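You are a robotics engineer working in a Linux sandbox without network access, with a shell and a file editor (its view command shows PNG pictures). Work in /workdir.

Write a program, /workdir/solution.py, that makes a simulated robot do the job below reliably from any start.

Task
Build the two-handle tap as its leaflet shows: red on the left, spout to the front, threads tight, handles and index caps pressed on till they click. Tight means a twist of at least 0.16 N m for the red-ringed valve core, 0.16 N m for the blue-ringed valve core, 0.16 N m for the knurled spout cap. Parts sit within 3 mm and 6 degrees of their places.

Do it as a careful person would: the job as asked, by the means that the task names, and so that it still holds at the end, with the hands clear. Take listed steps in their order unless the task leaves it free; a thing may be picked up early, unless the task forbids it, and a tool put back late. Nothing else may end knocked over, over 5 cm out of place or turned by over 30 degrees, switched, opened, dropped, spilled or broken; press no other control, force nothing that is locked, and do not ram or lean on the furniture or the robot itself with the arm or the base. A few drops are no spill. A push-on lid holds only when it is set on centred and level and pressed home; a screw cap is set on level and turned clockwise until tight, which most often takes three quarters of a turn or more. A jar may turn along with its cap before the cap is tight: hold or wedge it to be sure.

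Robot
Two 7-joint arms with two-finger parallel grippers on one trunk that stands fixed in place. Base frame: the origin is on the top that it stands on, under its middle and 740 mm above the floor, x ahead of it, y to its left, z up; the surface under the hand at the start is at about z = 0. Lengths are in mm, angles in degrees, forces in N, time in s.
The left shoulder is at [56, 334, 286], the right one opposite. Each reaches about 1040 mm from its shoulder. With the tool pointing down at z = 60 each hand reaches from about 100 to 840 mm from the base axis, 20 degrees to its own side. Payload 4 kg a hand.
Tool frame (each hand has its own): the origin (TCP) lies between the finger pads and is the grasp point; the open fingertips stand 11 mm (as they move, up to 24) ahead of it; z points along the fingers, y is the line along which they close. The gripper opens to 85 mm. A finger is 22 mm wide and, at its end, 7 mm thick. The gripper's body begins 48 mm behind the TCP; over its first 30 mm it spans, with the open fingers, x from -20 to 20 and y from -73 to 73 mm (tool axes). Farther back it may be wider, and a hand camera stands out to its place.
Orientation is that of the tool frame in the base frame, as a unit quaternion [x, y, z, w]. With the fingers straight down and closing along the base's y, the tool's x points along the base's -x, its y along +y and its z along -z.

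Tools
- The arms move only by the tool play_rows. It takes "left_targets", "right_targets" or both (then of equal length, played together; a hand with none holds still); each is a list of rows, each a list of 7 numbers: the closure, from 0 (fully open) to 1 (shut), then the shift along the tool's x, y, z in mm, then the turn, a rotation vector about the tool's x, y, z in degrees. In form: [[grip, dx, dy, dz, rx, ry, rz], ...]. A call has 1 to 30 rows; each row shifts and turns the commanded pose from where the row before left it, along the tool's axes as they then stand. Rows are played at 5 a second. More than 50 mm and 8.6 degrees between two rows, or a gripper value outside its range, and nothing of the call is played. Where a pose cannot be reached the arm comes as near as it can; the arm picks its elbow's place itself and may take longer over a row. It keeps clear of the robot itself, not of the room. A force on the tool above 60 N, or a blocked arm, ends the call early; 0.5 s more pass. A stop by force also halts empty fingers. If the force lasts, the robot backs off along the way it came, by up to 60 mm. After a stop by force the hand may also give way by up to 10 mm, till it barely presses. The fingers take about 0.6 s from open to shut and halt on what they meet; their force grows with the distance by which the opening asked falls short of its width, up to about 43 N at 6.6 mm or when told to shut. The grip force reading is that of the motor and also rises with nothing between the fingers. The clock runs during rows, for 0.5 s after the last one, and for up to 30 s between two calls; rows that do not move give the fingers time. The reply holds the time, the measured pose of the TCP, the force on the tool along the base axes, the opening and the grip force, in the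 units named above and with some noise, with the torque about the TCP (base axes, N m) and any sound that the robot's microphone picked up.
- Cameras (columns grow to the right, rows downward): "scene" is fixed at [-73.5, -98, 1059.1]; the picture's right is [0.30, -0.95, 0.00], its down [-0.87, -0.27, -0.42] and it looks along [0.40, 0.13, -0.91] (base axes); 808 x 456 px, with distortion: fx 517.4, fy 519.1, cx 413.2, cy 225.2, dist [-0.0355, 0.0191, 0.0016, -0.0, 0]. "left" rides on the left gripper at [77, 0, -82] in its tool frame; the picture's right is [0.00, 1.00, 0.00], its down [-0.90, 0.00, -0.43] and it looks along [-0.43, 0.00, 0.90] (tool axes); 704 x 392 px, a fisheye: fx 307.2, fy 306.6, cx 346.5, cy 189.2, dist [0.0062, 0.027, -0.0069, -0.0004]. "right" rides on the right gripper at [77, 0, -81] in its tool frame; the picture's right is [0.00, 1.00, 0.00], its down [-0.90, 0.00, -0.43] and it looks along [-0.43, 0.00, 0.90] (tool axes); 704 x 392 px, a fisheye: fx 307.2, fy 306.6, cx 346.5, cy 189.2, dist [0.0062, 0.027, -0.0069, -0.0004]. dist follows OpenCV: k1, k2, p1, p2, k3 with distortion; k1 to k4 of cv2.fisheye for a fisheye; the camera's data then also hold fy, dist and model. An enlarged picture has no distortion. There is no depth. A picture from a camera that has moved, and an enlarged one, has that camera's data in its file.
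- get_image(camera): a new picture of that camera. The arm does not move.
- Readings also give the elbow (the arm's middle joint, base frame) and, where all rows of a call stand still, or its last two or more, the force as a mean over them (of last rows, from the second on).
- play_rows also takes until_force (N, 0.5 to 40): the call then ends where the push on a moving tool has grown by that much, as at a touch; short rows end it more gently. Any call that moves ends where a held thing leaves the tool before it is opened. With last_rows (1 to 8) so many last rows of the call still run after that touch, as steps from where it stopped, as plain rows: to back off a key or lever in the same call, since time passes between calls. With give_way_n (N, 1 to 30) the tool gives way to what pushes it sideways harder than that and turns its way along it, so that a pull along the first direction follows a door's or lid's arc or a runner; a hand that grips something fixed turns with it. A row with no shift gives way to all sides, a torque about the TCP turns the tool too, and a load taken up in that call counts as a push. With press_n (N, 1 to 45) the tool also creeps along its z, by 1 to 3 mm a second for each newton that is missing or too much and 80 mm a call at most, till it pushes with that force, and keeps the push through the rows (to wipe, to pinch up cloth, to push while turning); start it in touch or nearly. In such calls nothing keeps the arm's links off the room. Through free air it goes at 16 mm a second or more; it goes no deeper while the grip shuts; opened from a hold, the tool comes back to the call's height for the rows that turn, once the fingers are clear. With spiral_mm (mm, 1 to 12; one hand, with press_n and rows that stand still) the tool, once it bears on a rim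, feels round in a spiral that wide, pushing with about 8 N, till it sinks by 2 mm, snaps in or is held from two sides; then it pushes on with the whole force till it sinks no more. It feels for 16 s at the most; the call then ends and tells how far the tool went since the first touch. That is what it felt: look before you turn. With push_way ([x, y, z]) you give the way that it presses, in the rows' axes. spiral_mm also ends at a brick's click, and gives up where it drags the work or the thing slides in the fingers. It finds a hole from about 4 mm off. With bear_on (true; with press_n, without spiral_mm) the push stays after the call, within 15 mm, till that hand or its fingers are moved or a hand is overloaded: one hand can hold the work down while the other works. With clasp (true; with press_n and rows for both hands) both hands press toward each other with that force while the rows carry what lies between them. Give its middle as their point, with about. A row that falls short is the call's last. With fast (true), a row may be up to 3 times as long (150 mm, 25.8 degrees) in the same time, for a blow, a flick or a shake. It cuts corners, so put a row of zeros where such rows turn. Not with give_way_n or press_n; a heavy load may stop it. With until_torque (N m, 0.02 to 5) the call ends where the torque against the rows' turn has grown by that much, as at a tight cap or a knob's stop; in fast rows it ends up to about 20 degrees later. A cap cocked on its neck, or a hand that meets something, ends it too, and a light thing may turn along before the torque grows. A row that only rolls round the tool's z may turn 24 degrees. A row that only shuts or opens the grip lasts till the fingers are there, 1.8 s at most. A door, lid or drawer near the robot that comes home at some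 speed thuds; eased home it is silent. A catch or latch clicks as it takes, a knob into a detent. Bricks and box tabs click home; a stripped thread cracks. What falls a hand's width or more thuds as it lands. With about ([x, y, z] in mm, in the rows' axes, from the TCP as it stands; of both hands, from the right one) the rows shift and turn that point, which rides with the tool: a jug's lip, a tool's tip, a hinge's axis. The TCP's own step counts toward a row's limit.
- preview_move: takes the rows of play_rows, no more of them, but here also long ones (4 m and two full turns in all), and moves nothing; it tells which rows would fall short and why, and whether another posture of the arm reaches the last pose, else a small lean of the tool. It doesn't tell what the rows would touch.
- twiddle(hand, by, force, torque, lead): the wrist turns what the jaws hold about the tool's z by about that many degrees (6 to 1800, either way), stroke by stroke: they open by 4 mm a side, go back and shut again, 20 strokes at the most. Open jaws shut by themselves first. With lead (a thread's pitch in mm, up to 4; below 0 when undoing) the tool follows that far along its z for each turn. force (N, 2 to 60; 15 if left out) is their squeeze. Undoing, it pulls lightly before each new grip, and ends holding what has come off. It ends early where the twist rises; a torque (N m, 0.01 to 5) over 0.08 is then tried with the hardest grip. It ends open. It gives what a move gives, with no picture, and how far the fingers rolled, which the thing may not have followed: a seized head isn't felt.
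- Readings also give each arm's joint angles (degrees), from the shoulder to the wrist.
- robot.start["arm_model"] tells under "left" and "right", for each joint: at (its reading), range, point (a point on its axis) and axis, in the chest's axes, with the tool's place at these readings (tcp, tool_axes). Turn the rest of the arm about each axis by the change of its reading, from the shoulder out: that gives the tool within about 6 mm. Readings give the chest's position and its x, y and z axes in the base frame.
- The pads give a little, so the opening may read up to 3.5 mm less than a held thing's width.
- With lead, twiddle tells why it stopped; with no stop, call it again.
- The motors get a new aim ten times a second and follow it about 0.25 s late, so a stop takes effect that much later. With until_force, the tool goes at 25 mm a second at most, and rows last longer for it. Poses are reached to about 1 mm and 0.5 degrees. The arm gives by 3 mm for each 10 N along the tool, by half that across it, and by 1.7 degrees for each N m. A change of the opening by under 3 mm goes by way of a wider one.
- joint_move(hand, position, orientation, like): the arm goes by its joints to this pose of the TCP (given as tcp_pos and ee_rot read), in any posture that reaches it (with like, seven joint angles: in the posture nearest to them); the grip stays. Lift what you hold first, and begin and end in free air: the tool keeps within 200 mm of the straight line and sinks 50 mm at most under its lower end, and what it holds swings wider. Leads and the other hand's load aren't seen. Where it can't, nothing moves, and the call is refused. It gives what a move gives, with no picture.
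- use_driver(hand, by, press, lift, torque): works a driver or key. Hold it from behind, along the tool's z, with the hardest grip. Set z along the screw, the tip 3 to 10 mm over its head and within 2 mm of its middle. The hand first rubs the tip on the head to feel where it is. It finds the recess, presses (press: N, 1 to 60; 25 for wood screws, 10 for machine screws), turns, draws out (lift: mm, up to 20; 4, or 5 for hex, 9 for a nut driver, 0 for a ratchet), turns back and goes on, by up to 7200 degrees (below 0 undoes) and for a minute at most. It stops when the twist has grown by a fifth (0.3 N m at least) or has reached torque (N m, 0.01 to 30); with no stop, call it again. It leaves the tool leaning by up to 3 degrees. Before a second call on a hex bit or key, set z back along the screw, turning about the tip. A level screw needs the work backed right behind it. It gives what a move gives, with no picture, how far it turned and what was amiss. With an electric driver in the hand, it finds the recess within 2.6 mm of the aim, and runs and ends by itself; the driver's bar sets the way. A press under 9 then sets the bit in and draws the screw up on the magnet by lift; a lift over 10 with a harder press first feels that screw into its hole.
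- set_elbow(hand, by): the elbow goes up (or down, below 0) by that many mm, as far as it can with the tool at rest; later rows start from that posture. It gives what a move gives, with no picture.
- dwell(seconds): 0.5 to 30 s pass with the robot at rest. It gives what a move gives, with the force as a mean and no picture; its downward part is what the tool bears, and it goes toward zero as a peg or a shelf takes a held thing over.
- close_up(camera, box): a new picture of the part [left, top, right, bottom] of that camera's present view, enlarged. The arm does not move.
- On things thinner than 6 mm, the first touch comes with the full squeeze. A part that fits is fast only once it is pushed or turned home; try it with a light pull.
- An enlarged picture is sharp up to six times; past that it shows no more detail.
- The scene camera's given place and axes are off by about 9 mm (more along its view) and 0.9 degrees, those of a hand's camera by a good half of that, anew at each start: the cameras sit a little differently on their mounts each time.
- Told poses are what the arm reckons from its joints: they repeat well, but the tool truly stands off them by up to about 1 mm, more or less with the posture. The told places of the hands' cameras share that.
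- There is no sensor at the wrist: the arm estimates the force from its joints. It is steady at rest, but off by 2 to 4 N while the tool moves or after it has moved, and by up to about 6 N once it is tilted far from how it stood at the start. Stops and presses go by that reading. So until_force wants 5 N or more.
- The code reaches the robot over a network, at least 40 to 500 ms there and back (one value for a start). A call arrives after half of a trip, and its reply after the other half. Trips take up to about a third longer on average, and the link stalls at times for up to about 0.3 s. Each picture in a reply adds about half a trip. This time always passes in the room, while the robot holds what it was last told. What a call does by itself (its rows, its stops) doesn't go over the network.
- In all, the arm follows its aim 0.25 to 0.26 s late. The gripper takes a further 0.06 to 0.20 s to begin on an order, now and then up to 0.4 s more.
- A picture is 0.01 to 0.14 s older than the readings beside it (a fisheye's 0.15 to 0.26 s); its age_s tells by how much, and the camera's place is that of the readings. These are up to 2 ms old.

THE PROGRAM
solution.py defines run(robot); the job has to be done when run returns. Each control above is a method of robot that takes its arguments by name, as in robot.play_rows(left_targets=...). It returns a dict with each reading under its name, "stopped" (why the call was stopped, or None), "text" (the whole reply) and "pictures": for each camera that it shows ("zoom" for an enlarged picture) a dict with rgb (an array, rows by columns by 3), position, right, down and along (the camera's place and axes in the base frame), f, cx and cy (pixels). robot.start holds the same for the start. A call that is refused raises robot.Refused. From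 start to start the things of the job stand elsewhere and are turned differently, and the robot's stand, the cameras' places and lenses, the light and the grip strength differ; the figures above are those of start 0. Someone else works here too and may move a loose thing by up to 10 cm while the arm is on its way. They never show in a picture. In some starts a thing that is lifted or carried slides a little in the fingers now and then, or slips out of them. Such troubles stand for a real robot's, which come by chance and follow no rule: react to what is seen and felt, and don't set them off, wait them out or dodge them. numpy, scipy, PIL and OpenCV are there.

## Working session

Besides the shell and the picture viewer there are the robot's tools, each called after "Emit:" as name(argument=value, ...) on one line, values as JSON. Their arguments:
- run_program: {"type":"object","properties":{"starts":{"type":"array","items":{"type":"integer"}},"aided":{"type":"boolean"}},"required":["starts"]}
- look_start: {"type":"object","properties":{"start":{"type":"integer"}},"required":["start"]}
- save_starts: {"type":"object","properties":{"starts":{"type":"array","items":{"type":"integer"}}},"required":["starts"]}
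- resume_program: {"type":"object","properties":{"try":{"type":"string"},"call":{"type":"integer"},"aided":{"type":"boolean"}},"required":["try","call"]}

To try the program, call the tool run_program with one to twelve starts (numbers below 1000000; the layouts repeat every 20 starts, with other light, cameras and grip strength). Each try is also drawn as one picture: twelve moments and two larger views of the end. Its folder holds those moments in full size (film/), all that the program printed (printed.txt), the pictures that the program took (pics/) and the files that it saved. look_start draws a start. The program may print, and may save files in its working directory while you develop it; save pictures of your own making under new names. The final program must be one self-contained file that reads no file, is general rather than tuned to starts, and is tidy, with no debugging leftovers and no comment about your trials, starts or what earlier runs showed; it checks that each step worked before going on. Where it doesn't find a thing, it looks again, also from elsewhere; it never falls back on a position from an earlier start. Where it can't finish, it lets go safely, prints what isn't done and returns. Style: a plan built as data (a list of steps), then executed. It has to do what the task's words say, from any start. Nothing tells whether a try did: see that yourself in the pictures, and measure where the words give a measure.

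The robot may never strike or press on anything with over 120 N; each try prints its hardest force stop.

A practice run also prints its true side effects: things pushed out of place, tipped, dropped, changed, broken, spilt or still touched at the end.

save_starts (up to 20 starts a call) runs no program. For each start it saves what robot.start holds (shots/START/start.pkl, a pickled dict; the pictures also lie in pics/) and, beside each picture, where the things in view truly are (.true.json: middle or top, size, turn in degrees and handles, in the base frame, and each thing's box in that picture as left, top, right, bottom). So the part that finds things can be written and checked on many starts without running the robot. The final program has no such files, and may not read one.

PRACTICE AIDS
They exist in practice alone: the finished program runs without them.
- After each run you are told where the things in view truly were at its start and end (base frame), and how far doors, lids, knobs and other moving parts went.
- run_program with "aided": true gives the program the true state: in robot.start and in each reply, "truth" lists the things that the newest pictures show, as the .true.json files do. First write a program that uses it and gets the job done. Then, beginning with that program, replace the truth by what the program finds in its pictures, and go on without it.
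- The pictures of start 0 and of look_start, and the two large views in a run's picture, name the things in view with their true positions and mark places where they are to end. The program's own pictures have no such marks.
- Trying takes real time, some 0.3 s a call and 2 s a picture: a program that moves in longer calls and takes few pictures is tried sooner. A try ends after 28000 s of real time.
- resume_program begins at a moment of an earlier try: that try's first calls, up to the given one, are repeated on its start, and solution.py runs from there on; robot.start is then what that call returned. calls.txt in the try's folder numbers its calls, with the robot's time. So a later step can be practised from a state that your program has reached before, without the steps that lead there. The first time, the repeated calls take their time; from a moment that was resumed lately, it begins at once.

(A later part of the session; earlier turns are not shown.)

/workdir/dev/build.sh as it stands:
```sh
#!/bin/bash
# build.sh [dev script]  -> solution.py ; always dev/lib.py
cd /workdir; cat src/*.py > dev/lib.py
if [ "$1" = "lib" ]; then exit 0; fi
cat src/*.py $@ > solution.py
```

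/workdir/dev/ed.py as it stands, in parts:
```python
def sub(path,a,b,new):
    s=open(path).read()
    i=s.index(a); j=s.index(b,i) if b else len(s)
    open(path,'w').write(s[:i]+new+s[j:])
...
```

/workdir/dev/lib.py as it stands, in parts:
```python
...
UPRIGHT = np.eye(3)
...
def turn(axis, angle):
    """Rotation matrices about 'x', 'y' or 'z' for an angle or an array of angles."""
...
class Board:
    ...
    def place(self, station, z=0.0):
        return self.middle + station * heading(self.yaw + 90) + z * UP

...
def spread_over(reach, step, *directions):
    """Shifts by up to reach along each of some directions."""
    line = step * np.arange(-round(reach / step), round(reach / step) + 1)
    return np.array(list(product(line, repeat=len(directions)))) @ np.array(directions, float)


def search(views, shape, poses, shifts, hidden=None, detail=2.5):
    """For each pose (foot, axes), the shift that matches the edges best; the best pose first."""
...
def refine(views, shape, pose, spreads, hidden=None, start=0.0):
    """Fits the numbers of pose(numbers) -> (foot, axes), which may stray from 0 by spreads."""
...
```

```bash
cd /workdir && cat src/85_fit.py src/90_plan.py; cat dev/log.py dev/t_full.py dev/ev_station.py dev/st.py dev/ed.py
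```

```text
# ---------------------------------------------------------------- fitting the parts

TORQUE = 0.4            # N m; well over the 0.16 that counts as tight, as the reading is rough
THREAD_PITCH = 1.5
ARM_GIVE = 0.3          # mm for each N of push along the tool
SLACK = 2.5             # how far from the right height a part still counts as being there


@dataclass(frozen=True)
class Fitting:
    """How a part goes onto the tap.

    Its foot enters at one height, is lowered to rest and ends at home, fastened if it has to be.
    yaws are the ways in which it may be turned from the body's back.
    """
    kind: Kind
    station: float
    entry: float
    rest: float
    home: float
    fasten: object = None
    yaws: tuple = tuple(range(0, 360, 15))

    def is_home(self, part):
        return part is not None and part.foot[2] < self.home + SLACK


def fit_on_station(view, board, fitting, others, hides):
    """The best fit of a fitting's part anywhere along its station's axis."""
    shape = fitting.kind.shape
    solids = [(CUP, board.place(HOT), UPRIGHT), (CUP, board.place(COLD), UPRIGHT),
              (POST, board.place(MIDDLE), UPRIGHT)] + [(p.kind.shape, p.foot, p.axes) for p in others]

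    def hidden(points):
        return np.any([hides(points)] + [s.contains((points - foot) @ axes) for s, foot, axes in solids], 0)

    play = spread_over(0.5, 0.5, *UPRIGHT[:2])
    foot, axes = search([view], shape, [
        (board.place(fitting.station, z), turn("z", board.yaw + fitting.yaws[0]))
        for z in np.arange(fitting.home, fitting.entry + 1, 1.0)], play, hidden)[0]
    if shape.limbs:
        turned = turn("z", np.arange(0, 360 / len(fitting.yaws), 2)) @ axes
        foot, axes = search([view], shape, [(foot, a) for a in turned], play, hides, 1.5)[0]
    return refine([view], shape, lambda n: (board.place(fitting.station, foot[2]) + n[:3], turn("z", n[3]) @ axes),
                  (0.1, 0.1, 5, 5), hidden)


def inspect(bench, fitting):
    """Looks for a fitting's part on its station, from more sides unless it is seen to be home.

    Gives the hand that looked and the part, if it is there.
    """
    kind, seen = fitting.kind, []
    hand = min(bench.hands, key=lambda hand: hand.place[2])
    over = hand.board.place(fitting.station, HOVER + 10)
    others = [part for part in bench.fitted if part.kind is not kind]
    for side in (0, 70, -70):
        if side or apart(hand.place, over) > 10:
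            bench.travel(Stance(hand, over, hand_axes(hand.board.yaw + side + 10 * bench.tries)))
        view = hand.look(at(over, fitting.home + kind.shape.height), 90)
        fit = fit_on_station(view, hand.board, fitting, others, hand.hides)
        part = Part(kind, fit.foot, fit.axes, fit.quality)
        if fit.quality > 0.42 and has_its_tint(view, part):
            if fitting.is_home(part):
                return hand, part
            seen.append(part)
    return hand, max(seen, key=lambda part: part.score, default=None)


def offer(bench, hand, fitting):
    """Brings the held part level and centred to just over its station."""
    def poses(z, yaws):
        axes = turn("z", yaws) @ hand.load.axes.T
        return hand.board.place(fitting.station, z) - axes @ hand.load.foot, axes

    load = hand.load
    top = max(HOVER, fitting.entry + 30 + load.foot[2])
    stance = bench.best_stance(hand, *poses(fitting.rest + 6, hand.board.yaw + np.array(fitting.yaws)),
                               load.grip.width + 10, top=top)
    if not stance:
        raise Trouble(f"the {hand.side} hand cannot bring the {load.kind.name} to its place")
    bench.travel(stance.raised_to(top))
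    check_hold(hand, load)
    measure_load(hand)
    if not load.ready:
        raise Trouble(f"the {load.kind.name} has shifted between the fingers")
    hand.go(*poses(fitting.entry + 4, bearing(stance.axes @ load.axes[:, 0])), pace=5, until_force=9)


def lower(hand, fitting):
    """Lowers the held part till it rests, feeling for the way if it catches on a rim."""
    for feeling in (False, True):
        if feeling:
            hand.play([STILL] * 3, press_n=10, spiral_mm=4)
        hand.slide(hand.aim - (hand.held_part().foot[2] - fitting.rest + 3) * UP, pace=3, until_force=8)
        check_hold(hand, hand.load)
        if hand.held_part().foot[2] < fitting.rest + SLACK:
            return
    raise Trouble(f"the {fitting.kind.name} does not go onto its place")


def twiddle(hand, by):
    """Turns a threaded part; gives how far the fingers rolled and whether it became tight."""
    reply = hand.take(hand.call("twiddle", hand=hand.side, by=by, force=25, torque=TORQUE,
                                lead=float(np.sign(by)) * THREAD_PITCH))
    hand.aim_here()
    hand.gap = hand.opening
    rolled = re.search(r"fingers rolled: (-?[\d.]+)", reply["text"])
    slipped = re.search(r"strokes slip, at about ([\d.]+) N m", reply["text"])
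    tight = "rose to the torque asked" in reply["text"] or bool(slipped and float(slipped[1]) > 0.28)
    return abs(float(rolled[1])) if rolled else 0.0, tight


def screw_tight(hand, fitting):
    """Screws the held part down till it is tight, and tries it once more with a new grip."""
    grip, start = hand.load.grip, min(hand.held_part().foot[2], fitting.rest)
    place = hand.board.place(fitting.station, start + grip.tips + tip_reach(grip.width))
    if np.linalg.norm(hand.place - place) > 1.5 or angle_between(hand.axes[:, 2], -UP) > 1.5:
        hand.let_go()
        hand.go(place, hand_axes(bearing(hand.axes[:, 0])), pace=3)
    hand.load = None
    for _ in range(5):
        if twiddle(hand, 1500)[1]:
            hand.go(hand.aim + 1.5 * UP)
            if twiddle(hand, 90)[1]:
                return
    raise Trouble(f"the {fitting.kind.name} does not become tight")


def press_home(hand, fitting):
    """Presses the held part on till it clicks; with no click, it has to stand a light pull."""
    def clicks(force):
        hand.play([STILL] * 8, press_n=force)
        hand.play([(0, 0, -ARM_GIVE * force, 0, 0, 0)])
        hand.aim_here()
        return re.search(r"heard:.*(snap|click)", hand.heard)

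    if not (clicks(25) or clicks(35)):
        fast = hand.slide(hand.aim + 5 * UP, pace=1, until_force=5)
        if not (clicks(25) or fast):
            raise Trouble(f"the {fitting.kind.name} does not click home")


def fit_part(bench, fitting):
    """Puts one part on the tap, or finishes one that is there already, and checks it."""
    kind = fitting.kind
    hand, part = inspect(bench, fitting) if bench.lacks(kind) and bench.tries else (None, None)
    if not part:
        seek(bench, kind)
        choice = [part for part in bench.loose if part.kind is kind]
        if not choice:
            raise Trouble(f"the {kind.name} is nowhere to be seen")
        station = bench.board.place(fitting.station)
        hand = fetch(bench, min(choice, key=lambda part: apart(part.foot, station)))
        offer(bench, hand, fitting)
    elif fitting.fasten or not fitting.is_home(part):
        grasp = choose_grasp(bench, replace(part, foot=part.foot + 2 * UP), [hand], HOVER)
        hand.set_gap(grasp.gap)
        bench.travel(grasp.stance.raised_to(HOVER + 20))
        come_down(bench, grasp.stance, grasp.stance.place - 2 * UP)
        close_on(hand, part, grasp.load)
    if hand.load:
        hand.heard = ""
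        lower(hand, fitting)
        if fitting.fasten:
            fitting.fasten(hand, fitting)
        hand.let_go()
        hand.lift()
        hand.set_gap(85)
        _, part = inspect(bench, fitting)
    if not fitting.is_home(part):
        raise Trouble(f"the {kind.name} is not seen in its place")
    bench.fitted.append(part)
    bench.wanted.remove(kind)


def centre_spout(bench, fitting):
    """Checks that the spout points to the front, and brings it there between the fingers if not."""
    for _ in range(8):
        hand, spout = inspect(bench, replace(fitting, entry=fitting.home))
        if not spout:
            raise Trouble("the spout is not seen on its post")
        bench.fitted = [part for part in bench.fitted if part.kind is not SPOUT] + [spout]
        off = wrap(hand.board.yaw + fitting.yaws[0] - spout.yaw)
        if abs(off) < 2:
            return
        yaw = spout.yaw + np.clip(off, -12, 12)
        arch = spout.foot + 90 * heading(yaw) + 84 * UP
        stance = bench.best_stance(hand, np.array([arch, arch]), hand_axes(yaw + np.array([0, 180])),
                                   85, top=HOVER, skip=spout)
        if not stance:
            raise Trouble("there is no room to turn the spout")
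        bench.travel(stance.raised_to(HOVER))
        come_down(bench, stance, stance.place)
        for gap in (55, 45, 35, 25, 15, 40):
            hand.set_gap(gap)
        free_hands(bench)
    raise Trouble("the spout does not stay to the front")


# ---------------------------------------------------------------- the plan

TRIES = 9
SQUARE = (0, 90, 180, 270)
SPOUT_TO_FRONT = Fitting(SPOUT, MIDDLE, 114.5, 57, 57, yaws=(180,))

PLAN = [
    ("find the tap's body and its parts", get_ready),
    ("put a seat into the left cup", fit_part, Fitting(VALVE_SEAT, HOT, 70, 65, 44)),
    ("put a seat into the right cup", fit_part, Fitting(VALVE_SEAT, COLD, 70, 65, 44)),
    ("screw in the red core", fit_part, Fitting(RED_CORE, HOT, 70, 62.7, 58, screw_tight)),
    ("screw in the blue core", fit_part, Fitting(BLUE_CORE, COLD, 70, 62.7, 58, screw_tight)),
    ("put on the left shroud", fit_part, Fitting(CHROME_SHROUD, HOT, 105, 44, 44)),
    ("put on the right shroud", fit_part, Fitting(CHROME_SHROUD, COLD, 105, 44, 44)),
    ("put on the slide ring", fit_part, Fitting(SLIDE_RING, MIDDLE, 114.5, 58, 52)),
    ("put on the spout", fit_part, SPOUT_TO_FRONT),
    ("turn the spout to the front", centre_spout, SPOUT_TO_FRONT),
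    ("screw on the spout cap", fit_part, Fitting(SPOUT_CAP, MIDDLE, 114.5, 110.7, 105, screw_tight)),
    ("press on the red handle", fit_part, Fitting(RED_HANDLE, HOT, 105, 92, 90, press_home, SQUARE)),
    ("press on the blue handle", fit_part, Fitting(BLUE_HANDLE, COLD, 105, 92, 90, press_home, SQUARE)),
    ("press in the red index cap", fit_part, Fitting(RED_INDEX, HOT, 115, 109.3, 108, press_home)),
    ("press in the blue index cap", fit_part, Fitting(BLUE_INDEX, COLD, 115, 109.3, 108, press_home)),
    ("see that the spout is still to the front", centre_spout, SPOUT_TO_FRONT),
]


def carry_out(bench, title, action, *arguments):
    """Tries a step till it has worked; tells whether it has."""
    for bench.tries in range(TRIES):
        try:
            free_hands(bench)
            action(bench, *arguments)
            return True
        except Trouble as trouble:
            print(f"Trouble while trying to {title}: {trouble}")
    return False


def run(robot):
    bench = Bench(robot, [step[2].kind for step in PLAN if step[1] is fit_part])
    left = list(PLAN)
    while left and carry_out(bench, *left[0]):
        left.pop(0)
    if bench.room:
        carry_out(bench, "take the hands away", Bench.park_both)
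    print("Not done: " + "; ".join(step[0] for step in left) if left else "The tap is built.")
import time, re, json
TRUTHS=open('truths.txt','w')
LOG=open('log.txt','w')
np.set_printoptions(suppress=True,linewidth=200,precision=1)
def log(*a):
    print(*a,file=LOG,flush=True)
def short(v): return ','.join(f'{x:.1f}'.rstrip('0').rstrip('.').replace('-0','0') if abs(x)<0.05 else f'{x:.1f}' for x in v)
class Logged:
    def __init__(s,robot):
        s.r=robot;s.start=robot.start;s.Refused=robot.Refused;s.n=0;s.truth=robot.start.get('truth');s.pics=0;s.known=[dict(t) for t in s.truth or []];s.bench=None;s.rel=None
    def tr(s,name,near):
        T=[t for t in (s.truth or []) if t['name']==name]
        if T:
            t=min(T,key=lambda t:apart(t['centre'],near));log('   TRUTH',t['name'],t['centre'],'yaw',t['yaw'],'tilt',t['tilt'])
    def watch(s,r):
        held=[h for h in (s.bench.hands if s.bench else []) if h.load]
        h=held[0] if held else None
        if not h: s.rel=None
        T=list(s.truth or [])
        if h:
            R=Rotation.from_quat(r[h.side+'_ee_rot']).as_matrix();P=np.array(r[h.side+'_tcp_pos'])
            mine=[t for t in T if t['name']==h.load.kind.name and np.linalg.norm(t['centre']-P)<(95 if 'swivel' in t['name'] else 42)]
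            if mine and h.gap<1:
                t=min(mine,key=lambda t:np.linalg.norm(t['centre']-P));rel=(t['centre']-P)@R
                tilt=t['tilt']-angle_between((R@h.load.axes)[:,2],UP)
                if s.rel is None or np.abs(rel-s.rel[:3]).max()>1.9 or abs(tilt-s.rel[3])>3: log('   HELD' if s.rel is None else '   SLID',t['name'],rel,'tilt %.0f'%tilt,'exp',h.load.foot+h.load.axes[:,2]*h.load.kind.shape.height/2);s.rel=np.append(rel,tilt)
        for t in T:
            if h and t['name']==h.load.kind.name or t['centre'][2]>45: continue
            if not any(k['name']==t['name'] and np.linalg.norm(np.subtract(k['centre'],t['centre']))<3 and abs(k['tilt']-t['tilt'])<6 for k in s.known):
                old=[k for k in s.known if k['name']==t['name']]
                if len(old)>=(2 if t['name'] in('valve seat','chrome shroud') else 1): log('   MOVED',t['name'],'->',t['centre'],'yaw',t['yaw'],'tilt',t['tilt'])
                s.known.append(dict(t))
    def __getattr__(s,name):
        def f(**k):
            s.n+=1
            h=k.get('hand') or k.get('camera') or ('left' if 'left_targets' in k else 'right')
            d=[(f'{len(b)}x[{short(b[-1][:4])}]' if a.endswith('targets') else f'{a}={b}') for a,b in k.items() if a not in('orientation','hand','like','position','camera','box')]
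            try: r=getattr(s.r,name)(**k)
            except s.Refused as e: s.n-=1;log('  #',name,h,k,'REFUSED',e);raise
            s.truth=r.get('truth')
            extra=[l for l in r['text'].split('\n') if not re.match(r'(left|right)(_| joints)|chest|t:|.*times; it has|taken',l)]
            extra=[re.sub(r'; the commanded pose now lies.*| \((left|right) hand\)','',e).replace('the force on the tool changed by as much as was asked','TOUCH') for e in extra]
            st=f"t{r['t']:.0f} p[{short(r[h+'_tcp_pos'])}] F[{short(r[h+'_contact_force'])}] T{r[h+'_wrist_torque'][2]} o{r[h+'_opening']}" if 't' in r and h+'_tcp_pos' in r else ''
            if name=='joint_move': st+=f" q{np.round(r[h+'_joint angles']).astype(int).tolist()}".replace(', ',',')
            if name=='close_up': st+=f'pic{s.pics}';print(json.dumps([s.pics,h,s.truth]),file=TRUTHS,flush=True);s.pics+=1
            log('  #%d'%s.n,{'play_rows':'rows','joint_move':'jm','close_up':'cu'}.get(name,name),h[0],*d,'>',st,*extra)
            if 'left_tcp_pos' in r: s.last=r
            s.watch(s.last)
            return r
        return f

import pickle,traceback
_run=run
def wrap_fn(name,show):
    f=globals()[name]
    def g(*a,**k):
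        t=time.process_time()
        try: r=f(*a,**k)
        except Trouble as e: log('   !',name,e);raise
        s=show(r,*a)
        if s: log('  ',name,s,'cpu%.1f'%(time.process_time()-t))
        return r
    globals()[name]=g
def sp(p): return p and f"{p.kind.name} [{short(p.foot)}] yaw{p.yaw:.0f} tilt{p.tilt:.0f} s{p.score:.2f}"
def ss(s): return f"{s.hand.side} [{short(s.place)}] yaw{bearing(s.axes[:,0]):.0f} pitch{-np.degrees(np.arcsin(s.axes[2,0])):.0f} sw{s.swivel} cost{s.cost:.0f}"
def sf(f): return f"[{short(f.foot)}] yaw{bearing(f.axes[:,0]):.0f} tilt{angle_between(f.axes[:,2],UP):.1f} q{f.quality:.2f}"
def after_ready(r,b):
    pickle.dump({h.side:(h.mount,h.drift,h.board.middle,h.board.yaw,h.camera_place,h.camera_axes) for h in b.hands},open('cal.pkl','wb'))
    pickle.dump(vars(b.room),open('room.pkl','wb'));return str([h.board for h in b.hands])
wrap_fn('get_ready',after_ready)
wrap_fn('take_stock',lambda r,b,s:'; '.join(map(sp,b.loose)))
wrap_fn('choose_grasp',lambda r,*a:ss(r.stance)+f' gap{r.gap} pinch[{short(r.load.pinched)}]')
QS=[]
wrap_fn('fit_resting',lambda r,*a:QS.append(r.quality))
wrap_fn('look_closely',lambda r,b,h,p:sp(p)+' q%.2f'%QS[-1])
wrap_fn('fit_held',lambda r,v,s,foot,axes,piv,tool,hid:f"d[{short((r.foot-foot)@tool)}] lean{angle_between(r.axes[:,2],axes[:,2]):.1f} q{r.quality:.2f}")
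wrap_fn('fit_on_station',lambda r,v,board,f,*a:f.kind.name+' '+sf(r)+' dz%.1f'%(r.foot[2]-f.home))
wrap_fn('fit_fallen',lambda r,*a:sf(r))
wrap_fn('has_its_tint',lambda r,*a:None if r else 'FALSE')
wrap_fn('lower',lambda r,h,f:'foot z%.1f'%h.held_part().foot[2])
wrap_fn('set_down',lambda r,*a:sp(r))
PLAN[0]=(PLAN[0][0],get_ready)
_carry=carry_out
def carry_out(bench,title,*a):
    bench.hands[0].robot.bench=bench;log('=====',title,'cpu%.0f'%time.process_time());return _carry(bench,title,*a)
_print=print
def print(*a,**k):
    if 'file' in k: return _print(*a,**k)
    log('!!!!!',*a);_print(str(a[0]).replace('Trouble while trying to ','')[:130])
def run(robot):
    try: _run(Logged(robot))
    except Exception as e: log(traceback.format_exc());print(repr(e)[:150])
import sys; sys.path.insert(0,'/workdir/dev')
from st import *
from multiprocessing import Pool
F=[s[2] for s in PLAN if s[1] is fit_part]
def one(run):
    out=[]
    S=[x for x in samples(run) if x['what']=='fit']
    for x in S:
        T=json.loads(open(f'/workdir/runs/{run}/truths.txt').readlines()[x['i']])[2]
        f=x['f'];later=[g for g in F[F.index(f)+1:] if g.station==f.station][:1]
        if len(x['fitted'])>12: later=[];f=replace(f,entry=f.home)
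        here=not T or any(t['name']==f.kind.name and apart(t['centre'],x['board'].place(f.station))<(65 if f.kind is SPOUT else 5) and t['centre'][2]>45 for t in T)
        if f.kind is VALVE_SEAT: here=x['foot'][2]<50
        for g,present,others in [(f,here,x['fitted'])]+[(g,False,x['fitted']+[Part(f.kind,x['board'].place(f.station,f.home),x['axes'])]) for g in later if here]:
            r=fit_on_station(x['v'],x['board'],g,[p for p in others if p.kind is not g.kind],x['hides'])
            out.append((g.kind.name.split()[-1]+str(g.kind.shape.height),present,r.quality,r.foot[2]-g.home,has_its_tint(x['v'],Part(g.kind,r.foot,r.axes)),run,x['i']))
    return out
if __name__=='__main__':
    R=sum(Pool(2).map(one,sys.argv[1:]),[])
    for n in sorted({r[0] for r in R}):
        for pr in (True,False):
            A=np.array([r[2:5] for r in R if r[0]==n and r[1]==pr],float)
            if len(A): print(n,pr,len(A),'q',np.percentile(A[:,0],[0,10,50,100]),'dz',np.percentile(A[:,1],[0,50,100]),'tint',A[:,2].mean().round(2))
"""samples from t_full logs"""
import sys,re,time; sys.path.insert(0,'/workdir/dev')
from sets import *
TITLES={s[0]:s for s in PLAN}
def samples(run):
    b,_,s=replay(run);out=[];done=[];cur=None
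    for l in open(f'/workdir/runs/{run}/log.txt'):
        if l.startswith('====='):
            if cur and cur[1] is fit_part: done.append(cur[2])
            cur=TITLES.get(re.sub(r' cpu\d+\s*','',l[6:]))
        m=re.search(r' o(\d+\.\d)',l)
        if m: op=float(m[1])
        m=re.match(r'  #\d+ cu (\w) > pic(\d+)',l)
        if m: h=b.hands[m[1]=='r'];i=int(m[2])
        m=re.match(r'   (fit_on_station|look_closely) .*(\[.*\]) yaw(-?\d+) tilt(\d+)',l)
        if m and m[4]=='0':
            v=View(shot(b,run,i,h)[2],h.mount,h.drift)
            fitted=[Part(f.kind,h.board.place(f.station,f.home),turn('z',h.board.yaw+f.yaws[0])) for f in done]
            out.append(dict(what=m[1][:3],f=cur[2],v=v,i=i,foot=nums(m[2]),axes=turn('z',float(m[3])),hides=fingers(h.place.copy(),h.axes.copy(),op),board=h.board,fitted=fitted,run=run))
    return out
def sub(path,a,b,new):
    s=open(path).read()
    i=s.index(a); j=s.index(b,i) if b else len(s)
    open(path,'w').write(s[:i]+new+s[j:])
def rep(path,a,b):
    s=open(path).read(); assert s.count(a)==1,(path,a,s.count(a)); open(path,'w').write(s.replace(a,b))
```

```bash
cd /workdir && python - <<'E'
import sys; sys.path.insert(0,'dev')
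from ed import *
sub('src/85_fit.py','    play = spread_over(0.5','def inspect','''    def measured(z):
        foot, axes = board.place(fitting.station, z), square
        if shape.limbs:
            turned = turn("z", np.arange(0, 360 / len(fitting.yaws), 2)) @ square
            _, axes = search([view], shape, [(foot, a) for a in turned], play, hides, 1.5)[0]
        start = np.append(search([view], shape, [(foot, axes)], play, hidden)[0][0] - foot, 0)
        return refine([view], shape, lambda n: (foot + n[:3], turn("z", n[3]) @ axes),
                      (0.1, 0.1, 5, 5), hidden, start)

    play, square = spread_over(1, 0.5, *UPRIGHT[:2]), turn("z", board.yaw + fitting.yaws[0])
    poses = [(board.place(fitting.station, z), square) for z in np.arange(fitting.home, fitting.entry + 1)]
    likeliest = search([view], shape, poses, play, hidden)[0][0][2]
    return max(map(measured, {fitting.home, likeliest}), key=lambda fit: fit.quality)


''')
E
dev/build.sh lib; time python dev/ev_station.py 018_start26; ls -la --time-style=full-iso runs | tail -30; nproc; free -g
```

```text
cap17 True 2 q [0.68 0.68 0.69 0.71] dz [-0.13  0.02  0.17] tint 1.0
cap17 False 8 q [0.29 0.3  0.36 0.46] dz [-3.72 -2.52 -0.42] tint 0.0
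cap19.7 True 1 q [0.75 0.75 0.75 0.75] dz [-0.63 -0.63 -0.63] tint 1.0
cap19.7 False 4 q [0.26 0.27 0.32 0.42] dz [-2.89 -2.1   0.02] tint 0.0
core45.6 True 2 q [0.7  0.71 0.76 0.82] dz [0.04 0.29 0.55] tint 1.0
core45.6 False 2 q [0.2  0.21 0.24 0.27] dz [-4.85 -3.75 -2.64] tint 0.0
handle24 True 8 q [0.61 0.63 0.65 0.68] dz [-0.73 -0.3   0.03] tint 1.0
handle24 False 2 q [0.19 0.19 0.21 0.23] dz [-1.86 -0.75  0.35] tint 0.0
ring5 True 1 q [0.64 0.64 0.64 0.64] dz [-2.09 -2.09 -2.09] tint 1.0
seat14 True 2 q [0.76 0.78 0.83 0.9 ] dz [-1.16 -0.97 -0.78] tint 1.0
seat14 False 1 q [0.37 0.37 0.37 0.37] dz [22.63 22.63 22.63] tint 0.0
shroud44 True 2 q [0.64 0.65 0.69 0.73] dz [-0.36 -0.05  0.26] tint 1.0
shroud44 False 3 q [0.18 0.19 0.25 0.28] dz [2.31 3.07 5.42] tint 0.33
spout48 True 9 q [0.54 0.56 0.63 0.69] dz [-1.59 -1.15  2.18] tint 1.0
spout48 False 1 q [0.25 0.25 0.25 0.25] dz [-0.67 -0.67 -0.67] tint 1.0
drwxr-xr-x  4 agent agent 4096 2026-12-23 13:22:08.212273351 +0000 003_start0
drwxr-xr-x  4 agent agent 4096 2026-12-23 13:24:39.968266536 +0000 004_start0
drwxr-xr-x  4 agent agent 4096 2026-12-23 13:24:33.332266834 +0000 004_start20
drwxr-xr-x  4 agent agent 4096 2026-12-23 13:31:48.376247297 +0000 006_start1
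drwxr-xr-x  4 agent agent 4096 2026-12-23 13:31:51.072247176 +0000 006_start12
drwxr-xr-x  4 agent agent 4096 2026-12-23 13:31:58.452246844 +0000 006_start19
drwxr-xr-x  4 agent agent 4096 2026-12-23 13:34:01.500241318 +0000 007_start0
drwxr-xr-x  4 agent agent 4096 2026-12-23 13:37:08.864232904 +0000 008_start0
drwxr-xr-x  4 agent agent 4096 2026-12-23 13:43:21.236216181 +0000 009_start0
drwxr-xr-x  4 agent agent 4096 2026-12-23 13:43:17.848216333 +0000 009_start19
drwxr-xr-x  4 agent agent 4096 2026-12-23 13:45:12.352211191 +0000 010_start11
drwxr-xr-x  4 agent agent 4096 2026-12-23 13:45:09.476211320 +0000 010_start12
drwxr-xr-x  4 agent agent 4096 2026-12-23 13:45:36.904210088 +0000 010_start13
drwxr-xr-x  4 agent agent 4096 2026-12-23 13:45:33.232210253 +0000 010_start14
drwxr-xr-x  4 agent agent 4096 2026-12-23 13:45:11.924211210 +0000 010_start19
drwxr-xr-x  4 agent agent 4096 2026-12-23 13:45:37.488210062 +0000 010_start2
drwxr-xr-x  4 agent agent 4096 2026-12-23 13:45:15.396211054 +0000 010_start4
drwxr-xr-x  4 agent agent 4096 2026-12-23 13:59:43.948172049 +0000 011_start0
drwxr-xr-x  4 agent agent 4096 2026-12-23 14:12:07.256138667 +0000 012_start0
drwxr-xr-x  4 agent agent 4096 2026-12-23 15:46:36.115884085 +0000 013_start0
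drwxr-xr-x  4 agent agent 4096 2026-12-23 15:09:00.783985370 +0000 014_start21
drwxr-xr-x  4 agent agent 4096 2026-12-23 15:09:26.651984208 +0000 014_start22
drwxr-xr-x  4 agent agent 4096 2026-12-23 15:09:54.311982966 +0000 014_start23
drwxr-xr-x  4 agent agent 4096 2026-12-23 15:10:13.335982111 +0000 014_start25
drwxr-xr-x  4 agent agent 4096 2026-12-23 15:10:34.247981172 +0000 014_start26
drwxr-xr-x  4 agent agent 4096 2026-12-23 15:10:55.323980226 +0000 014_start27
drwxr-xr-x  4 agent agent 4096 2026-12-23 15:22:37.411948696 +0000 015_start0
drwxr-xr-x  4 agent agent 4096 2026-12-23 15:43:16.511893049 +0000 016_start0
drwxr-xr-x  4 agent agent 4096 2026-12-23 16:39:38.443741170 +0000 017_start26
drwxr-xr-x  4 agent agent 4096 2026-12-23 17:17:16.547639762 +0000 018_start26
2
               total        used        free      shared  buff/cache   available
Mem:               3           0           3           0           0           3
Swap:              0           0           0
real	0m52.893s
user	0m51.903s
sys	0m1.454s
```

Emit:
run_program(starts=[39,31,24,32,42,45], aided=true)

```text
start 39: the program ran to its end; ended at 370 s after 116 calls; force stops 0; side effects: none; picture: runs/019_start39/film.png
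truly, at the start (base frame, mm): valve seat middle [58.0, 62.0, 7.0], turned 18.0 degrees; chrome shroud middle [169.0, 465.0, 22.0], turned 155.0 degrees; valve seat middle [300.0, -188.0, 7.0], turned 147.0 degrees; chrome shroud middle [5.0, -116.0, 22.0], turned -12.0 degrees; slide ring middle [308.0, 263.0, 10.0], turned -99.0 degrees; swivel spout middle [355.0, -259.0, 40.0], turned 0.0 degrees; red-ringed valve core middle [345.0, -15.0, 23.0], turned 52.0 degrees; red-ringed cross handle middle [281.0, 378.0, 12.0], turned -79.0 degrees; red index cap middle [208.0, 302.0, 8.0], turned 54.0 degrees; blue-ringed valve core middle [189.0, 18.0, 23.0], turned 65.0 degrees; blue-ringed cross handle middle [157.0, -199.0, 12.0], turned 76.0 degrees; blue index cap middle [267.0, -384.0, 8.0], turned 33.0 degrees; knurled spout cap middle [451.0, 249.0, 10.0], turned 72.0 degrees; two-handle tap leaflet middle [502.0, -17.0, 133.0], turned -87.0 degrees; ring rest middle [308.0, 263.0, 4.0], turned -99.0 degrees
truly, at the end (base frame, mm): valve seat middle [255.0, 72.0, 51.0], turned -28.0 degrees; chrome shroud middle [169.0, 465.0, 22.0], turned 155.0 degrees; valve seat middle [255.0, -72.0, 51.0], turned 157.0 degrees; chrome shroud middle [5.0, -116.0, 22.0], turned -12.0 degrees; slide ring middle [308.0, 263.0, 10.0], turned -99.0 degrees; swivel spout middle [355.0, -259.0, 40.0], turned 0.0 degrees; red-ringed valve core middle [255.0, 72.0, 81.0], turned 75.0 degrees; red-ringed cross handle middle [281.0, 378.0, 12.0], turned -79.0 degrees; red index cap middle [208.0, 302.0, 8.0], turned 54.0 degrees; blue-ringed valve core middle [189.0, 18.0, 23.0], turned 65.0 degrees; blue-ringed cross handle middle [157.0, -199.0, 12.0], turned 76.0 degrees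; blue index cap middle [267.0, -384.0, 8.0], turned 33.0 degrees; knurled spout cap middle [451.0, 249.0, 10.0], turned 72.0 degrees
screw in the blue core: there is no room to grip the blue-ringed valve core
screw in the blue core: there is no room to grip the blue-ringed valve core
screw in the blue core: there is no room to grip the blue-ringed valve core
screw in the blue core: there is no room to grip the blue-ringed valve core
screw in the blue core: there is no room to grip the blue-ringed valve core
screw in the blue core: there is no room to grip the blue-ringed valve core
screw in the blue core: there is no room to grip the blue-ringed valve core
screw in the blue core: there is no room to grip the blue-ringed valve core
screw in the blue core: there is no room to grip the blue-ringed valve core
Not done: screw in the blue core; put on the left shroud; put on the right shroud; put on the slide ring; put on the spout; turn t

start 31: the program ran to its end; ended at 1539 s after 494 calls; force stops 0; side effects: none; picture: runs/019_start31/film.png
truly, at the start (base frame, mm): valve seat middle [283.0, 290.0, 7.0], turned -165.0 degrees; chrome shroud middle [282.0, 217.0, 22.0], turned -102.0 degrees; valve seat middle [189.0, -400.0, 7.0], turned 126.0 degrees; chrome shroud middle [242.0, -235.0, 22.0], turned 9.0 degrees; slide ring middle [402.0, 166.0, 10.0], turned -86.0 degrees; swivel spout middle [381.0, -296.0, 40.0], turned -4.0 degrees; red-ringed valve core middle [170.0, 390.0, 23.0], turned 61.0 degrees; red-ringed cross handle middle [185.0, 173.0, 12.0], turned 0.0 degrees; red index cap middle [166.0, 252.0, 8.0], turned -110.0 degrees; blue-ringed valve core middle [156.0, -217.0, 23.0], turned -93.0 degrees; blue-ringed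 cross handle middle [265.0, -317.0, 12.0], turned -118.0 degrees; blue index cap middle [196.0, -458.0, 8.0], turned -129.0 degrees; knurled spout cap middle [297.0, 150.0, 10.0], turned -76.0 degrees; two-handle tap leaflet middle [554.0, -120.0, 133.0], turned -90.0 degrees; ring rest middle [402.0, 166.0, 4.0], turned -86.0 degrees
truly, at the end (base frame, mm): valve seat middle [305.0, 23.0, 51.0], turned -166.0 degrees; chrome shroud middle [305.0, 22.0, 66.0], turned -121.0 degrees; valve seat middle [305.0, -122.0, 51.0], turned -171.0 degrees; chrome shroud middle [305.0, -123.0, 66.0], turned 26.0 degrees; slide ring middle [305.0, -50.0, 55.0], turned -165.0 degrees; swivel spout middle [245.0, -50.0, 95.0], turned -90.0 degrees; red-ringed valve core middle [305.0, 22.0, 81.0], turned 11.0 degrees; red-ringed cross handle middle [305.0, 22.0, 102.0], turned 0.0 degrees; red index cap middle [305.0, 22.0, 117.0], turned -134.0 degrees; blue-ringed valve core middle [305.0, -122.0, 81.0], turned -66.0 degrees; blue-ringed cross handle middle [305.0, -122.0, 102.0], turned -90.0 degrees; blue index cap middle [305.0, -122.0, 117.0], turned 0.0 degrees; knurled spout cap middle [305.0, -50.0, 115.0], turned -92.0 degrees
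screw in the red core: the red-ringed valve core does not stand so that it can be gripped
press in the blue index cap: the blue index cap is not where it was
The tap is built.

start 24: the program ran to its end; ended at 1168 s after 360 calls; force stops 0; side effects: none; picture: runs/019_start24/film.png
truly, at the start (base frame, mm): valve seat middle [220.0, 392.0, 7.0], turned -70.0 degrees; chrome shroud middle [162.0, -97.0, 22.0], turned -110.0 degrees; valve seat middle [211.0, -187.0, 7.0], turned -144.0 degrees; chrome shroud middle [541.0, -313.0, 22.0], turned 151.0 degrees; slide ring middle [398.0, 195.0, 10.0], turned -99.0 degrees; swivel spout middle [415.0, -302.0, 40.0], turned 1.0 degrees; red-ringed valve core middle [26.0, 222.0, 23.0], turned 105.0 degrees; red-ringed cross handle middle [321.0, 171.0, 12.0], turned -91.0 degrees; red index cap middle [317.0, 351.0, 8.0], turned 90.0 degrees; blue-ringed valve core middle [73.0, -240.0, 23.0], turned -58.0 degrees; blue-ringed cross handle middle [307.0, -305.0, 12.0], turned -34.0 degrees; blue index cap middle [174.0, -409.0, 8.0], turned -68.0 degrees; knurled spout cap middle [388.0, 270.0, 10.0], turned 12.0 degrees; ring rest middle [398.0, 195.0, 4.0], turned -99.0 degrees; two-handle tap leaflet middle [565.0, -36.0, 133.0], turned -89.0 degrees
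truly, at the end (base frame, mm): valve seat middle [306.0, -122.0, 51.0], turned -125.0 degrees; chrome shroud middle [305.0, 22.0, 66.0], turned -102.0 degrees; valve seat middle [305.0, 22.0, 51.0], turned -134.0 degrees; chrome shroud middle [305.0, -122.0, 66.0], turned 138.0 degrees; slide ring middle [305.0, -50.0, 55.0], turned -120.0 degrees; swivel spout middle [245.0, -50.0, 95.0], turned -90.0 degrees; red-ringed valve core middle [305.0, 22.0, 81.0], turned 127.0 degrees; red-ringed cross handle middle [305.0, 22.0, 102.0], turned -90.0 degrees; red index cap middle [305.0, 22.0, 117.0], turned 34.0 degrees; blue-ringed valve core middle [305.0, -122.0, 81.0], turned -95.0 degrees; blue-ringed cross handle middle [305.0, -122.0, 102.0], turned 0.0 degrees; blue index cap middle [305.0, -122.0, 117.0], turned 10.0 degrees; knurled spout cap middle [305.0, -50.0, 115.0], turned -33.0 degrees
The tap is built.

start 32: the program ran to its end; ended at 1235 s after 380 calls; force stops 0; side effects: none; picture: runs/019_start32/film.png
truly, at the start (base frame, mm): valve seat middle [401.0, 328.0, 7.0], turned 115.0 degrees; chrome shroud middle [171.0, 133.0, 22.0], turned -47.0 degrees; valve seat middle [252.0, -379.0, 7.0], turned 9.0 degrees; chrome shroud middle [173.0, 62.0, 22.0], turned -84.0 degrees; slide ring middle [316.0, 238.0, 10.0], turned -119.0 degrees; swivel spout middle [405.0, -245.0, 40.0], turned -1.0 degrees; red-ringed valve core middle [231.0, 528.0, 23.0], turned 38.0 degrees; red-ringed cross handle middle [341.0, 400.0, 12.0], turned -71.0 degrees; red index cap middle [274.0, 379.0, 8.0], turned 46.0 degrees; blue-ringed valve core middle [0.0, -214.0, 23.0], turned 120.0 degrees; blue-ringed cross handle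 middle [255.0, -215.0, 12.0], turned 152.0 degrees; blue index cap middle [134.0, -325.0, 8.0], turned -51.0 degrees; knurled spout cap middle [424.0, 389.0, 10.0], turned -105.0 degrees; two-handle tap leaflet middle [553.0, 87.0, 133.0], turned -94.0 degrees; ring rest middle [316.0, 238.0, 4.0], turned -119.0 degrees
truly, at the end (base frame, mm): valve seat middle [305.0, 121.0, 51.0], turned 93.0 degrees; chrome shroud middle [305.0, 123.0, 66.0], turned -66.0 degrees; chrome shroud middle [305.0, -22.0, 66.0], turned -102.0 degrees; slide ring middle [305.0, 50.0, 55.0], turned -118.0 degrees; swivel spout middle [245.0, 49.0, 95.0], turned -89.0 degrees; red-ringed valve core middle [305.0, 122.0, 81.0], turned -5.0 degrees; red-ringed cross handle middle [305.0, 122.0, 102.0], turned -90.0 degrees; red index cap middle [305.0, 122.0, 117.0], turned -28.0 degrees; blue-ringed cross handle middle [305.0, -22.0, 102.0], turned 180.0 degrees; blue index cap middle [305.0, -22.0, 117.0], turned -115.0 degrees; knurled spout cap middle [305.0, 50.0, 115.0], turned -163.0 degrees
The tap is built.

start 42: the program ran to its end; ended at 1723 s after 399 calls; force stops 0; side effects: none; picture: runs/019_start42/film.png
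truly, at the start (base frame, mm): valve seat middle [331.0, 74.0, 7.0], turned 149.0 degrees; chrome shroud middle [92.0, 18.0, 22.0], turned -95.0 degrees; valve seat middle [234.0, -92.0, 7.0], turned 31.0 degrees; chrome shroud middle [209.0, -205.0, 22.0], turned 122.0 degrees; slide ring middle [424.0, 87.0, 10.0], turned -88.0 degrees; swivel spout middle [453.0, -385.0, 40.0], turned 1.0 degrees; red-ringed valve core middle [227.0, 15.0, 23.0], turned 155.0 degrees; red-ringed cross handle middle [410.0, 249.0, 12.0], turned -8.0 degrees; red index cap middle [224.0, 132.0, 8.0], turned 144.0 degrees; blue-ringed valve core middle [157.0, -30.0, 23.0], turned -156.0 degrees; blue-ringed cross handle middle [294.0, -364.0, 12.0], turned 111.0 degrees; blue index cap middle [198.0, -360.0, 8.0], turned -75.0 degrees; knurled spout cap middle [512.0, 171.0, 10.0], turned -125.0 degrees; ring rest middle [424.0, 87.0, 4.0], turned -88.0 degrees; two-handle tap leaflet middle [625.0, -130.0, 133.0], turned -92.0 degrees
truly, at the end (base frame, mm): valve seat middle [355.0, -28.0, 51.0], turned 145.0 degrees; chrome shroud middle [356.0, -172.0, 66.0], turned -67.0 degrees; valve seat middle [355.0, -172.0, 51.0], turned 45.0 degrees; chrome shroud middle [355.0, -28.0, 66.0], turned 137.0 degrees; slide ring middle [355.0, -99.0, 55.0], turned -118.0 degrees; swivel spout middle [295.0, -100.0, 95.0], turned -90.0 degrees; red-ringed valve core middle [355.0, -28.0, 81.0], turned 174.0 degrees; red-ringed cross handle middle [355.0, -28.0, 102.0], turned 0.0 degrees; red index cap middle [355.0, -28.0, 118.0], turned 152.0 degrees; blue-ringed valve core middle [355.0, -172.0, 81.0], turned -127.0 degrees; blue-ringed cross handle middle [355.0, -172.0, 102.0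], turned 180.0 degrees; blue index cap middle [355.0, -172.0, 117.0], turned -24.0 degrees; knurled spout cap middle [355.0, -100.0, 115.0], turned -150.0 degrees
put on the right shroud: the chrome shroud is not where it was
screw on the spout cap: the knurled spout cap does not become tight
The tap is built.

start 45: the program ran to its end; ended at 2878 s after 225 calls; force stops 0; side effects: none; picture: runs/019_start45/film.png
truly, at the start (base frame, mm): valve seat middle [508.0, 336.0, 7.0], turned 144.0 degrees; chrome shroud middle [173.0, 99.0, 22.0], turned 107.0 degrees; valve seat middle [294.0, -136.0, 7.0], turned -137.0 degrees; chrome shroud middle [416.0, 183.0, 22.0], turned 130.0 degrees; slide ring middle [407.0, 296.0, 10.0], turned -111.0 degrees; swivel spout middle [393.0, -256.0, 40.0], turned 3.0 degrees; red-ringed valve core middle [318.0, 285.0, 23.0], turned -11.0 degrees; red-ringed cross handle middle [380.0, 402.0, 12.0], turned -117.0 degrees; red index cap middle [297.0, 398.0, 8.0], turned 95.0 degrees; blue-ringed valve core middle [7.0, -200.0, 23.0], turned -150.0 degrees; blue-ringed cross handle middle [219.0, -188.0, 12.0], turned 24.0 degrees; blue index cap middle [173.0, -277.0, 8.0], turned -57.0 degrees; knurled spout cap middle [464.0, 419.0, 10.0], turned 93.0 degrees; two-handle tap leaflet middle [574.0, 50.0, 133.0], turned -90.0 degrees; ring rest middle [407.0, 296.0, 4.0], turned -111.0 degrees
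truly, at the end (base frame, mm): valve seat middle [305.0, -22.0, 51.0], turned 65.0 degrees; chrome shroud middle [173.0, 99.0, 22.0], turned 107.0 degrees; valve seat middle [305.0, 122.0, 51.0], turned -121.0 degrees; chrome shroud middle [416.0, 183.0, 22.0], turned 130.0 degrees; slide ring middle [407.0, 296.0, 10.0], turned -111.0 degrees; swivel spout middle [393.0, -256.0, 40.0], turned 3.0 degrees; red-ringed valve core middle [305.0, 122.0, 81.0], turned -48.0 degrees; red-ringed cross handle middle [380.0, 402.0, 12.0], turned -117.0 degrees; red index cap middle [297.0, 398.0, 8.0], turned 95.0 degrees; blue-ringed valve core middle [7.0, -200.0, 23.0], turned -150.0 degrees; blue-ringed cross handle middle [219.0, -188.0, 12.0], turned 24.0 degrees; blue index cap middle [173.0, -277.0, 8.0], turned -57.0 degrees; knurled spout cap middle [464.0, 419.0, 10.0], turned 93.0 degrees
screw in the red core: the red-ringed valve core does not become tight
screw in the red core: the red-ringed valve core does not become tight
screw in the red core: the red-ringed valve core does not become tight
screw in the red core: the red-ringed valve core does not become tight
screw in the red core: the red-ringed valve core does not become tight
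screw in the red core: the red-ringed valve core does not become tight
screw in the red core: the red-ringed valve core does not become tight
screw in the red core: the red-ringed valve core does not become tight
screw in the red core: the red-ringed valve core does not become tight
Not done: screw in the red core; screw in the blue core; put on the left shroud; put on the right shroud; put on the slide ring; p
```

```bash
cd /workdir; tail -12 /tmp/mon.txt; grep -n "twiddle" runs/019_start45/log.txt | head -8 | cut -c1-520; echo; grep -n "twiddle" runs/019_start42/log.txt | cut -c1-420 | head -30
```

```text
17:54:21
Mem:            3984         479        3553          13         151        3505
0.00 0.06 0.26 1/130 4742
17:56:21
Mem:            3984         478        3557          13         146        3506
0.06 0.06 0.23 1/130 4747
17:58:21
Mem:            3984         341        3689          13         155        3643
0.04 0.05 0.20 1/128 4754
18:00:21
Mem:            3984         309        3744          13         109        3675
0.00 0.03 0.17 2/128 4871
123:  #94 twiddle l by=1500 force=25 torque=0.4 lead=1.5 > t267 p[305.0,121.7,96.8] F[-0.2,0.9,0] T-0.14 o45.2 fingers rolled: 990.0 strokes: 6
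124:  #95 twiddle l by=1500 force=25 torque=0.4 lead=1.5 > t310 p[305.1,121.9,97.9] F[-0.3,-1.1,-0.1] T-0.14 o45.6 fingers rolled: 204.0 strokes: 4 stopped: the twist at the wrist rose to the torque asked for
126:  #97 twiddle l by=90 force=25 torque=0.4 lead=1.5 > t320 p[306.4,121.1,99.5] F[0.6,1.0,-0.7] T-0.03 o45.6 fingers rolled: 90.0 strokes: 2
127:  #98 twiddle l by=1500 force=25 torque=0.4 lead=1.5 > t374 p[305.2,120.9,107.1] F[-1.3,0.6,-1.0] T-0.03 o16.0 fingers rolled: 410.0 strokes: 3 stopped: the grip shut on nothing
128:  #99 twiddle l by=1500 force=25 torque=0.4 lead=1.5 > t436 p[305.1,122.4,114.3] F[-0.5,1.0,-0.1] T-0.15 o25.1 fingers rolled: 900.0 strokes: 6
129:  #100 twiddle l by=1500 force=25 torque=0.4 lead=1.5 > t508 p[305.0,121.9,119.0] F[-0.2,1.3,0.5] T0.02 o14.1 fingers rolled: 910.0 strokes: 6
143:  #109 twiddle l by=1500 force=25 torque=0.4 lead=1.5 > t560 p[305.9,122.1,98.3] F[0.6,1.5,0.6] T0.08 o45.2 fingers rolled: 228.0 strokes: 4 stopped: it turns too hard, or the strokes slip, at about 0.38 N m
145:  #111 twiddle l by=90 force=25 torque=0.4 lead=1.5 > t571 p[305.2,120.7,100.6] F[-0.9,1.6,-0.6] T0.05 o45.2 fingers rolled: 90.0 strokes: 2

122:  #93 twiddle l by=1500 force=25 torque=0.4 lead=1.5 > t288 p[355.0,-28.1,95.7] F[0.2,-1.4,1.4] T0.01 o45.2 fingers rolled: 930.0 strokes: 6
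123:  #94 twiddle l by=1500 force=25 torque=0.4 lead=1.5 > t315 p[355.5,-28.0,95.6] F[-0.3,0.8,1.2] T-0.01 o45.2 fingers rolled: 151.0 strokes: 3 stopped: the twist at the wrist rose to the torque asked for
125:  #96 twiddle l by=90 force=25 torque=0.4 lead=1.5 > t329 p[355.7,-28.2,96.8] F[1.5,-0.1,0.3] T-0.07 o45.2 fingers rolled: 12.0 strokes: 2 stopped: the twist at the wrist rose to the torque asked for
152:  #114 twiddle l by=1500 force=25 torque=0.4 lead=1.5 > t426 p[355.0,-172.1,97.4] F[0.5,0.5,4.0] T-0.02 o45.2 fingers rolled: 860.0 strokes: 6
153:  #115 twiddle l by=1500 force=25 torque=0.4 lead=1.5 > t474 p[354.7,-171.7,98.4] F[-0.5,0.9,1.5] T-0.09 o45.2 fingers rolled: 218.0 strokes: 5 stopped: the twist at the wrist rose to the torque asked for
155:  #117 twiddle l by=90 force=25 torque=0.4 lead=1.5 > t489 p[355.3,-172.0,99.5] F[0.3,-0.9,1.8] T-0.1 o45.2 fingers rolled: 12.0 strokes: 2 stopped: the twist at the wrist rose to the torque asked for
354:  #250 twiddle l by=1500 force=25 torque=0.4 lead=1.5 > t845 p[355.1,-100.6,133.6] F[1.3,-0.2,3.0] T0.02 o48.4 fingers rolled: 930.0 strokes: 6
355:  #251 twiddle l by=1500 force=25 torque=0.4 lead=1.5 > t922 p[354.4,-100.4,132.4] F[1.3,-0.4,2.9] T-0.14 o48.8 fingers rolled: 552.0 strokes: 7 stopped: the twist at the wrist rose to the torque asked for
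357:  #253 twiddle l by=90 force=25 torque=0.4 lead=1.5 > t932 p[355.0,-100.0,133.4] F[1.0,-0.2,2.6] T0.0 o48.8 fingers rolled: 90.0 strokes: 2
358:  #254 twiddle l by=1500 force=25 torque=0.4 lead=1.5 > t992 p[354.9,-99.9,134.1] F[1.0,0.2,3.1] T0.02 o48.8 fingers rolled: 324.0 strokes: 6
359:  #255 twiddle l by=1500 force=25 torque=0.4 lead=1.5 > t1041 p[354.7,-100.2,134.2] F[-1.0,-1.5,0.8] T-0.02 o48.8 fingers rolled: 123.0 strokes: 6 stopped: the twist at the wrist rose to the torque asked for
361:  #257 twiddle l by=90 force=25 torque=0.4 lead=1.5 > t1061 p[355.1,-100.3,135.6] F[0.7,0.3,0.4] T0.04 o48.8 fingers rolled: 90.0 strokes: 3
362:  #258 twiddle l by=1500 force=25 torque=0.4 lead=1.5 > t1128 p[355.0,-99.9,135.1] F[0.4,-0.4,1.2] T-0.06 o48.8 fingers rolled: 289.0 strokes: 7
376:  #267 twiddle l by=1500 force=25 torque=0.4 lead=1.5 > t1193 p[355.3,-100.1,129.8] F[0.8,-0.3,1.3] T-0.04 o48.8 fingers rolled: 201.0 strokes: 6 stopped: the twist at the wrist rose to the torque asked for
378:  #269 twiddle l by=90 force=25 torque=0.4 lead=1.5 > t1204 p[355.3,-100.2,131.5] F[-1.0,0.5,2.1] T-0.07 o48.8 fingers rolled: 90.0 strokes: 2
379:  #270 twiddle l by=1500 force=25 torque=0.4 lead=1.5 > t1257 p[355.4,-99.5,131.1] F[1.5,-0.3,1.9] T-0.06 o48.8 fingers rolled: 193.0 strokes: 6 stopped: the twist at the wrist rose to the torque asked for
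381:  #272 twiddle l by=90 force=25 torque=0.4 lead=1.5 > t1267 p[355.3,-100.1,131.8] F[-0.8,-1.0,1.2] T-0.02 o49.2 fingers rolled: 90.0 strokes: 2
382:  #273 twiddle l by=1500 force=25 torque=0.4 lead=1.5 > t1281 p[355.2,-100.0,132.1] F[0.9,-0.8,2.0] T-0.04 o48.8 fingers rolled: 17.0 strokes: 2 stopped: the twist at the wrist rose to the torque asked for
384:  #275 twiddle l by=90 force=25 torque=0.4 lead=1.5 > t1324 p[355.0,-100.2,133.4] F[1.2,0.5,2.1] T0.01 o49.6 fingers rolled: 90.0 strokes: 4
385:  #276 twiddle l by=1500 force=25 torque=0.4 lead=1.5 > t1388 p[355.0,-99.9,134.3] F[-0.9,0,0.6] T0.04 o48.8 fingers rolled: 222.0 strokes: 6 stopped: the twist at the wrist rose to the torque asked for
387:  #278 twiddle l by=90 force=25 torque=0.4 lead=1.5 > t1398 p[355.9,-100.8,135.5] F[0.1,-1.1,1.1] T-0.09 o49.6 fingers rolled: 90.0 strokes: 2
388:  #279 twiddle l by=1500 force=25 torque=0.4 lead=1.5 > t1460 p[353.8,-101.9,135.1] F[-0.7,-1.4,1.3] T0.08 o48.8 fingers rolled: 211.0 strokes: 7 stopped: the twist at the wrist rose to the torque asked for
390:  #281 twiddle l by=90 force=25 torque=0.4 lead=1.5 > t1474 p[353.8,-101.1,137.8] F[0.5,-0.5,3.3] T-0.1 o48.8 fingers rolled: 1.0 strokes: 2 stopped: the twist at the wrist rose to the torque asked for
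```

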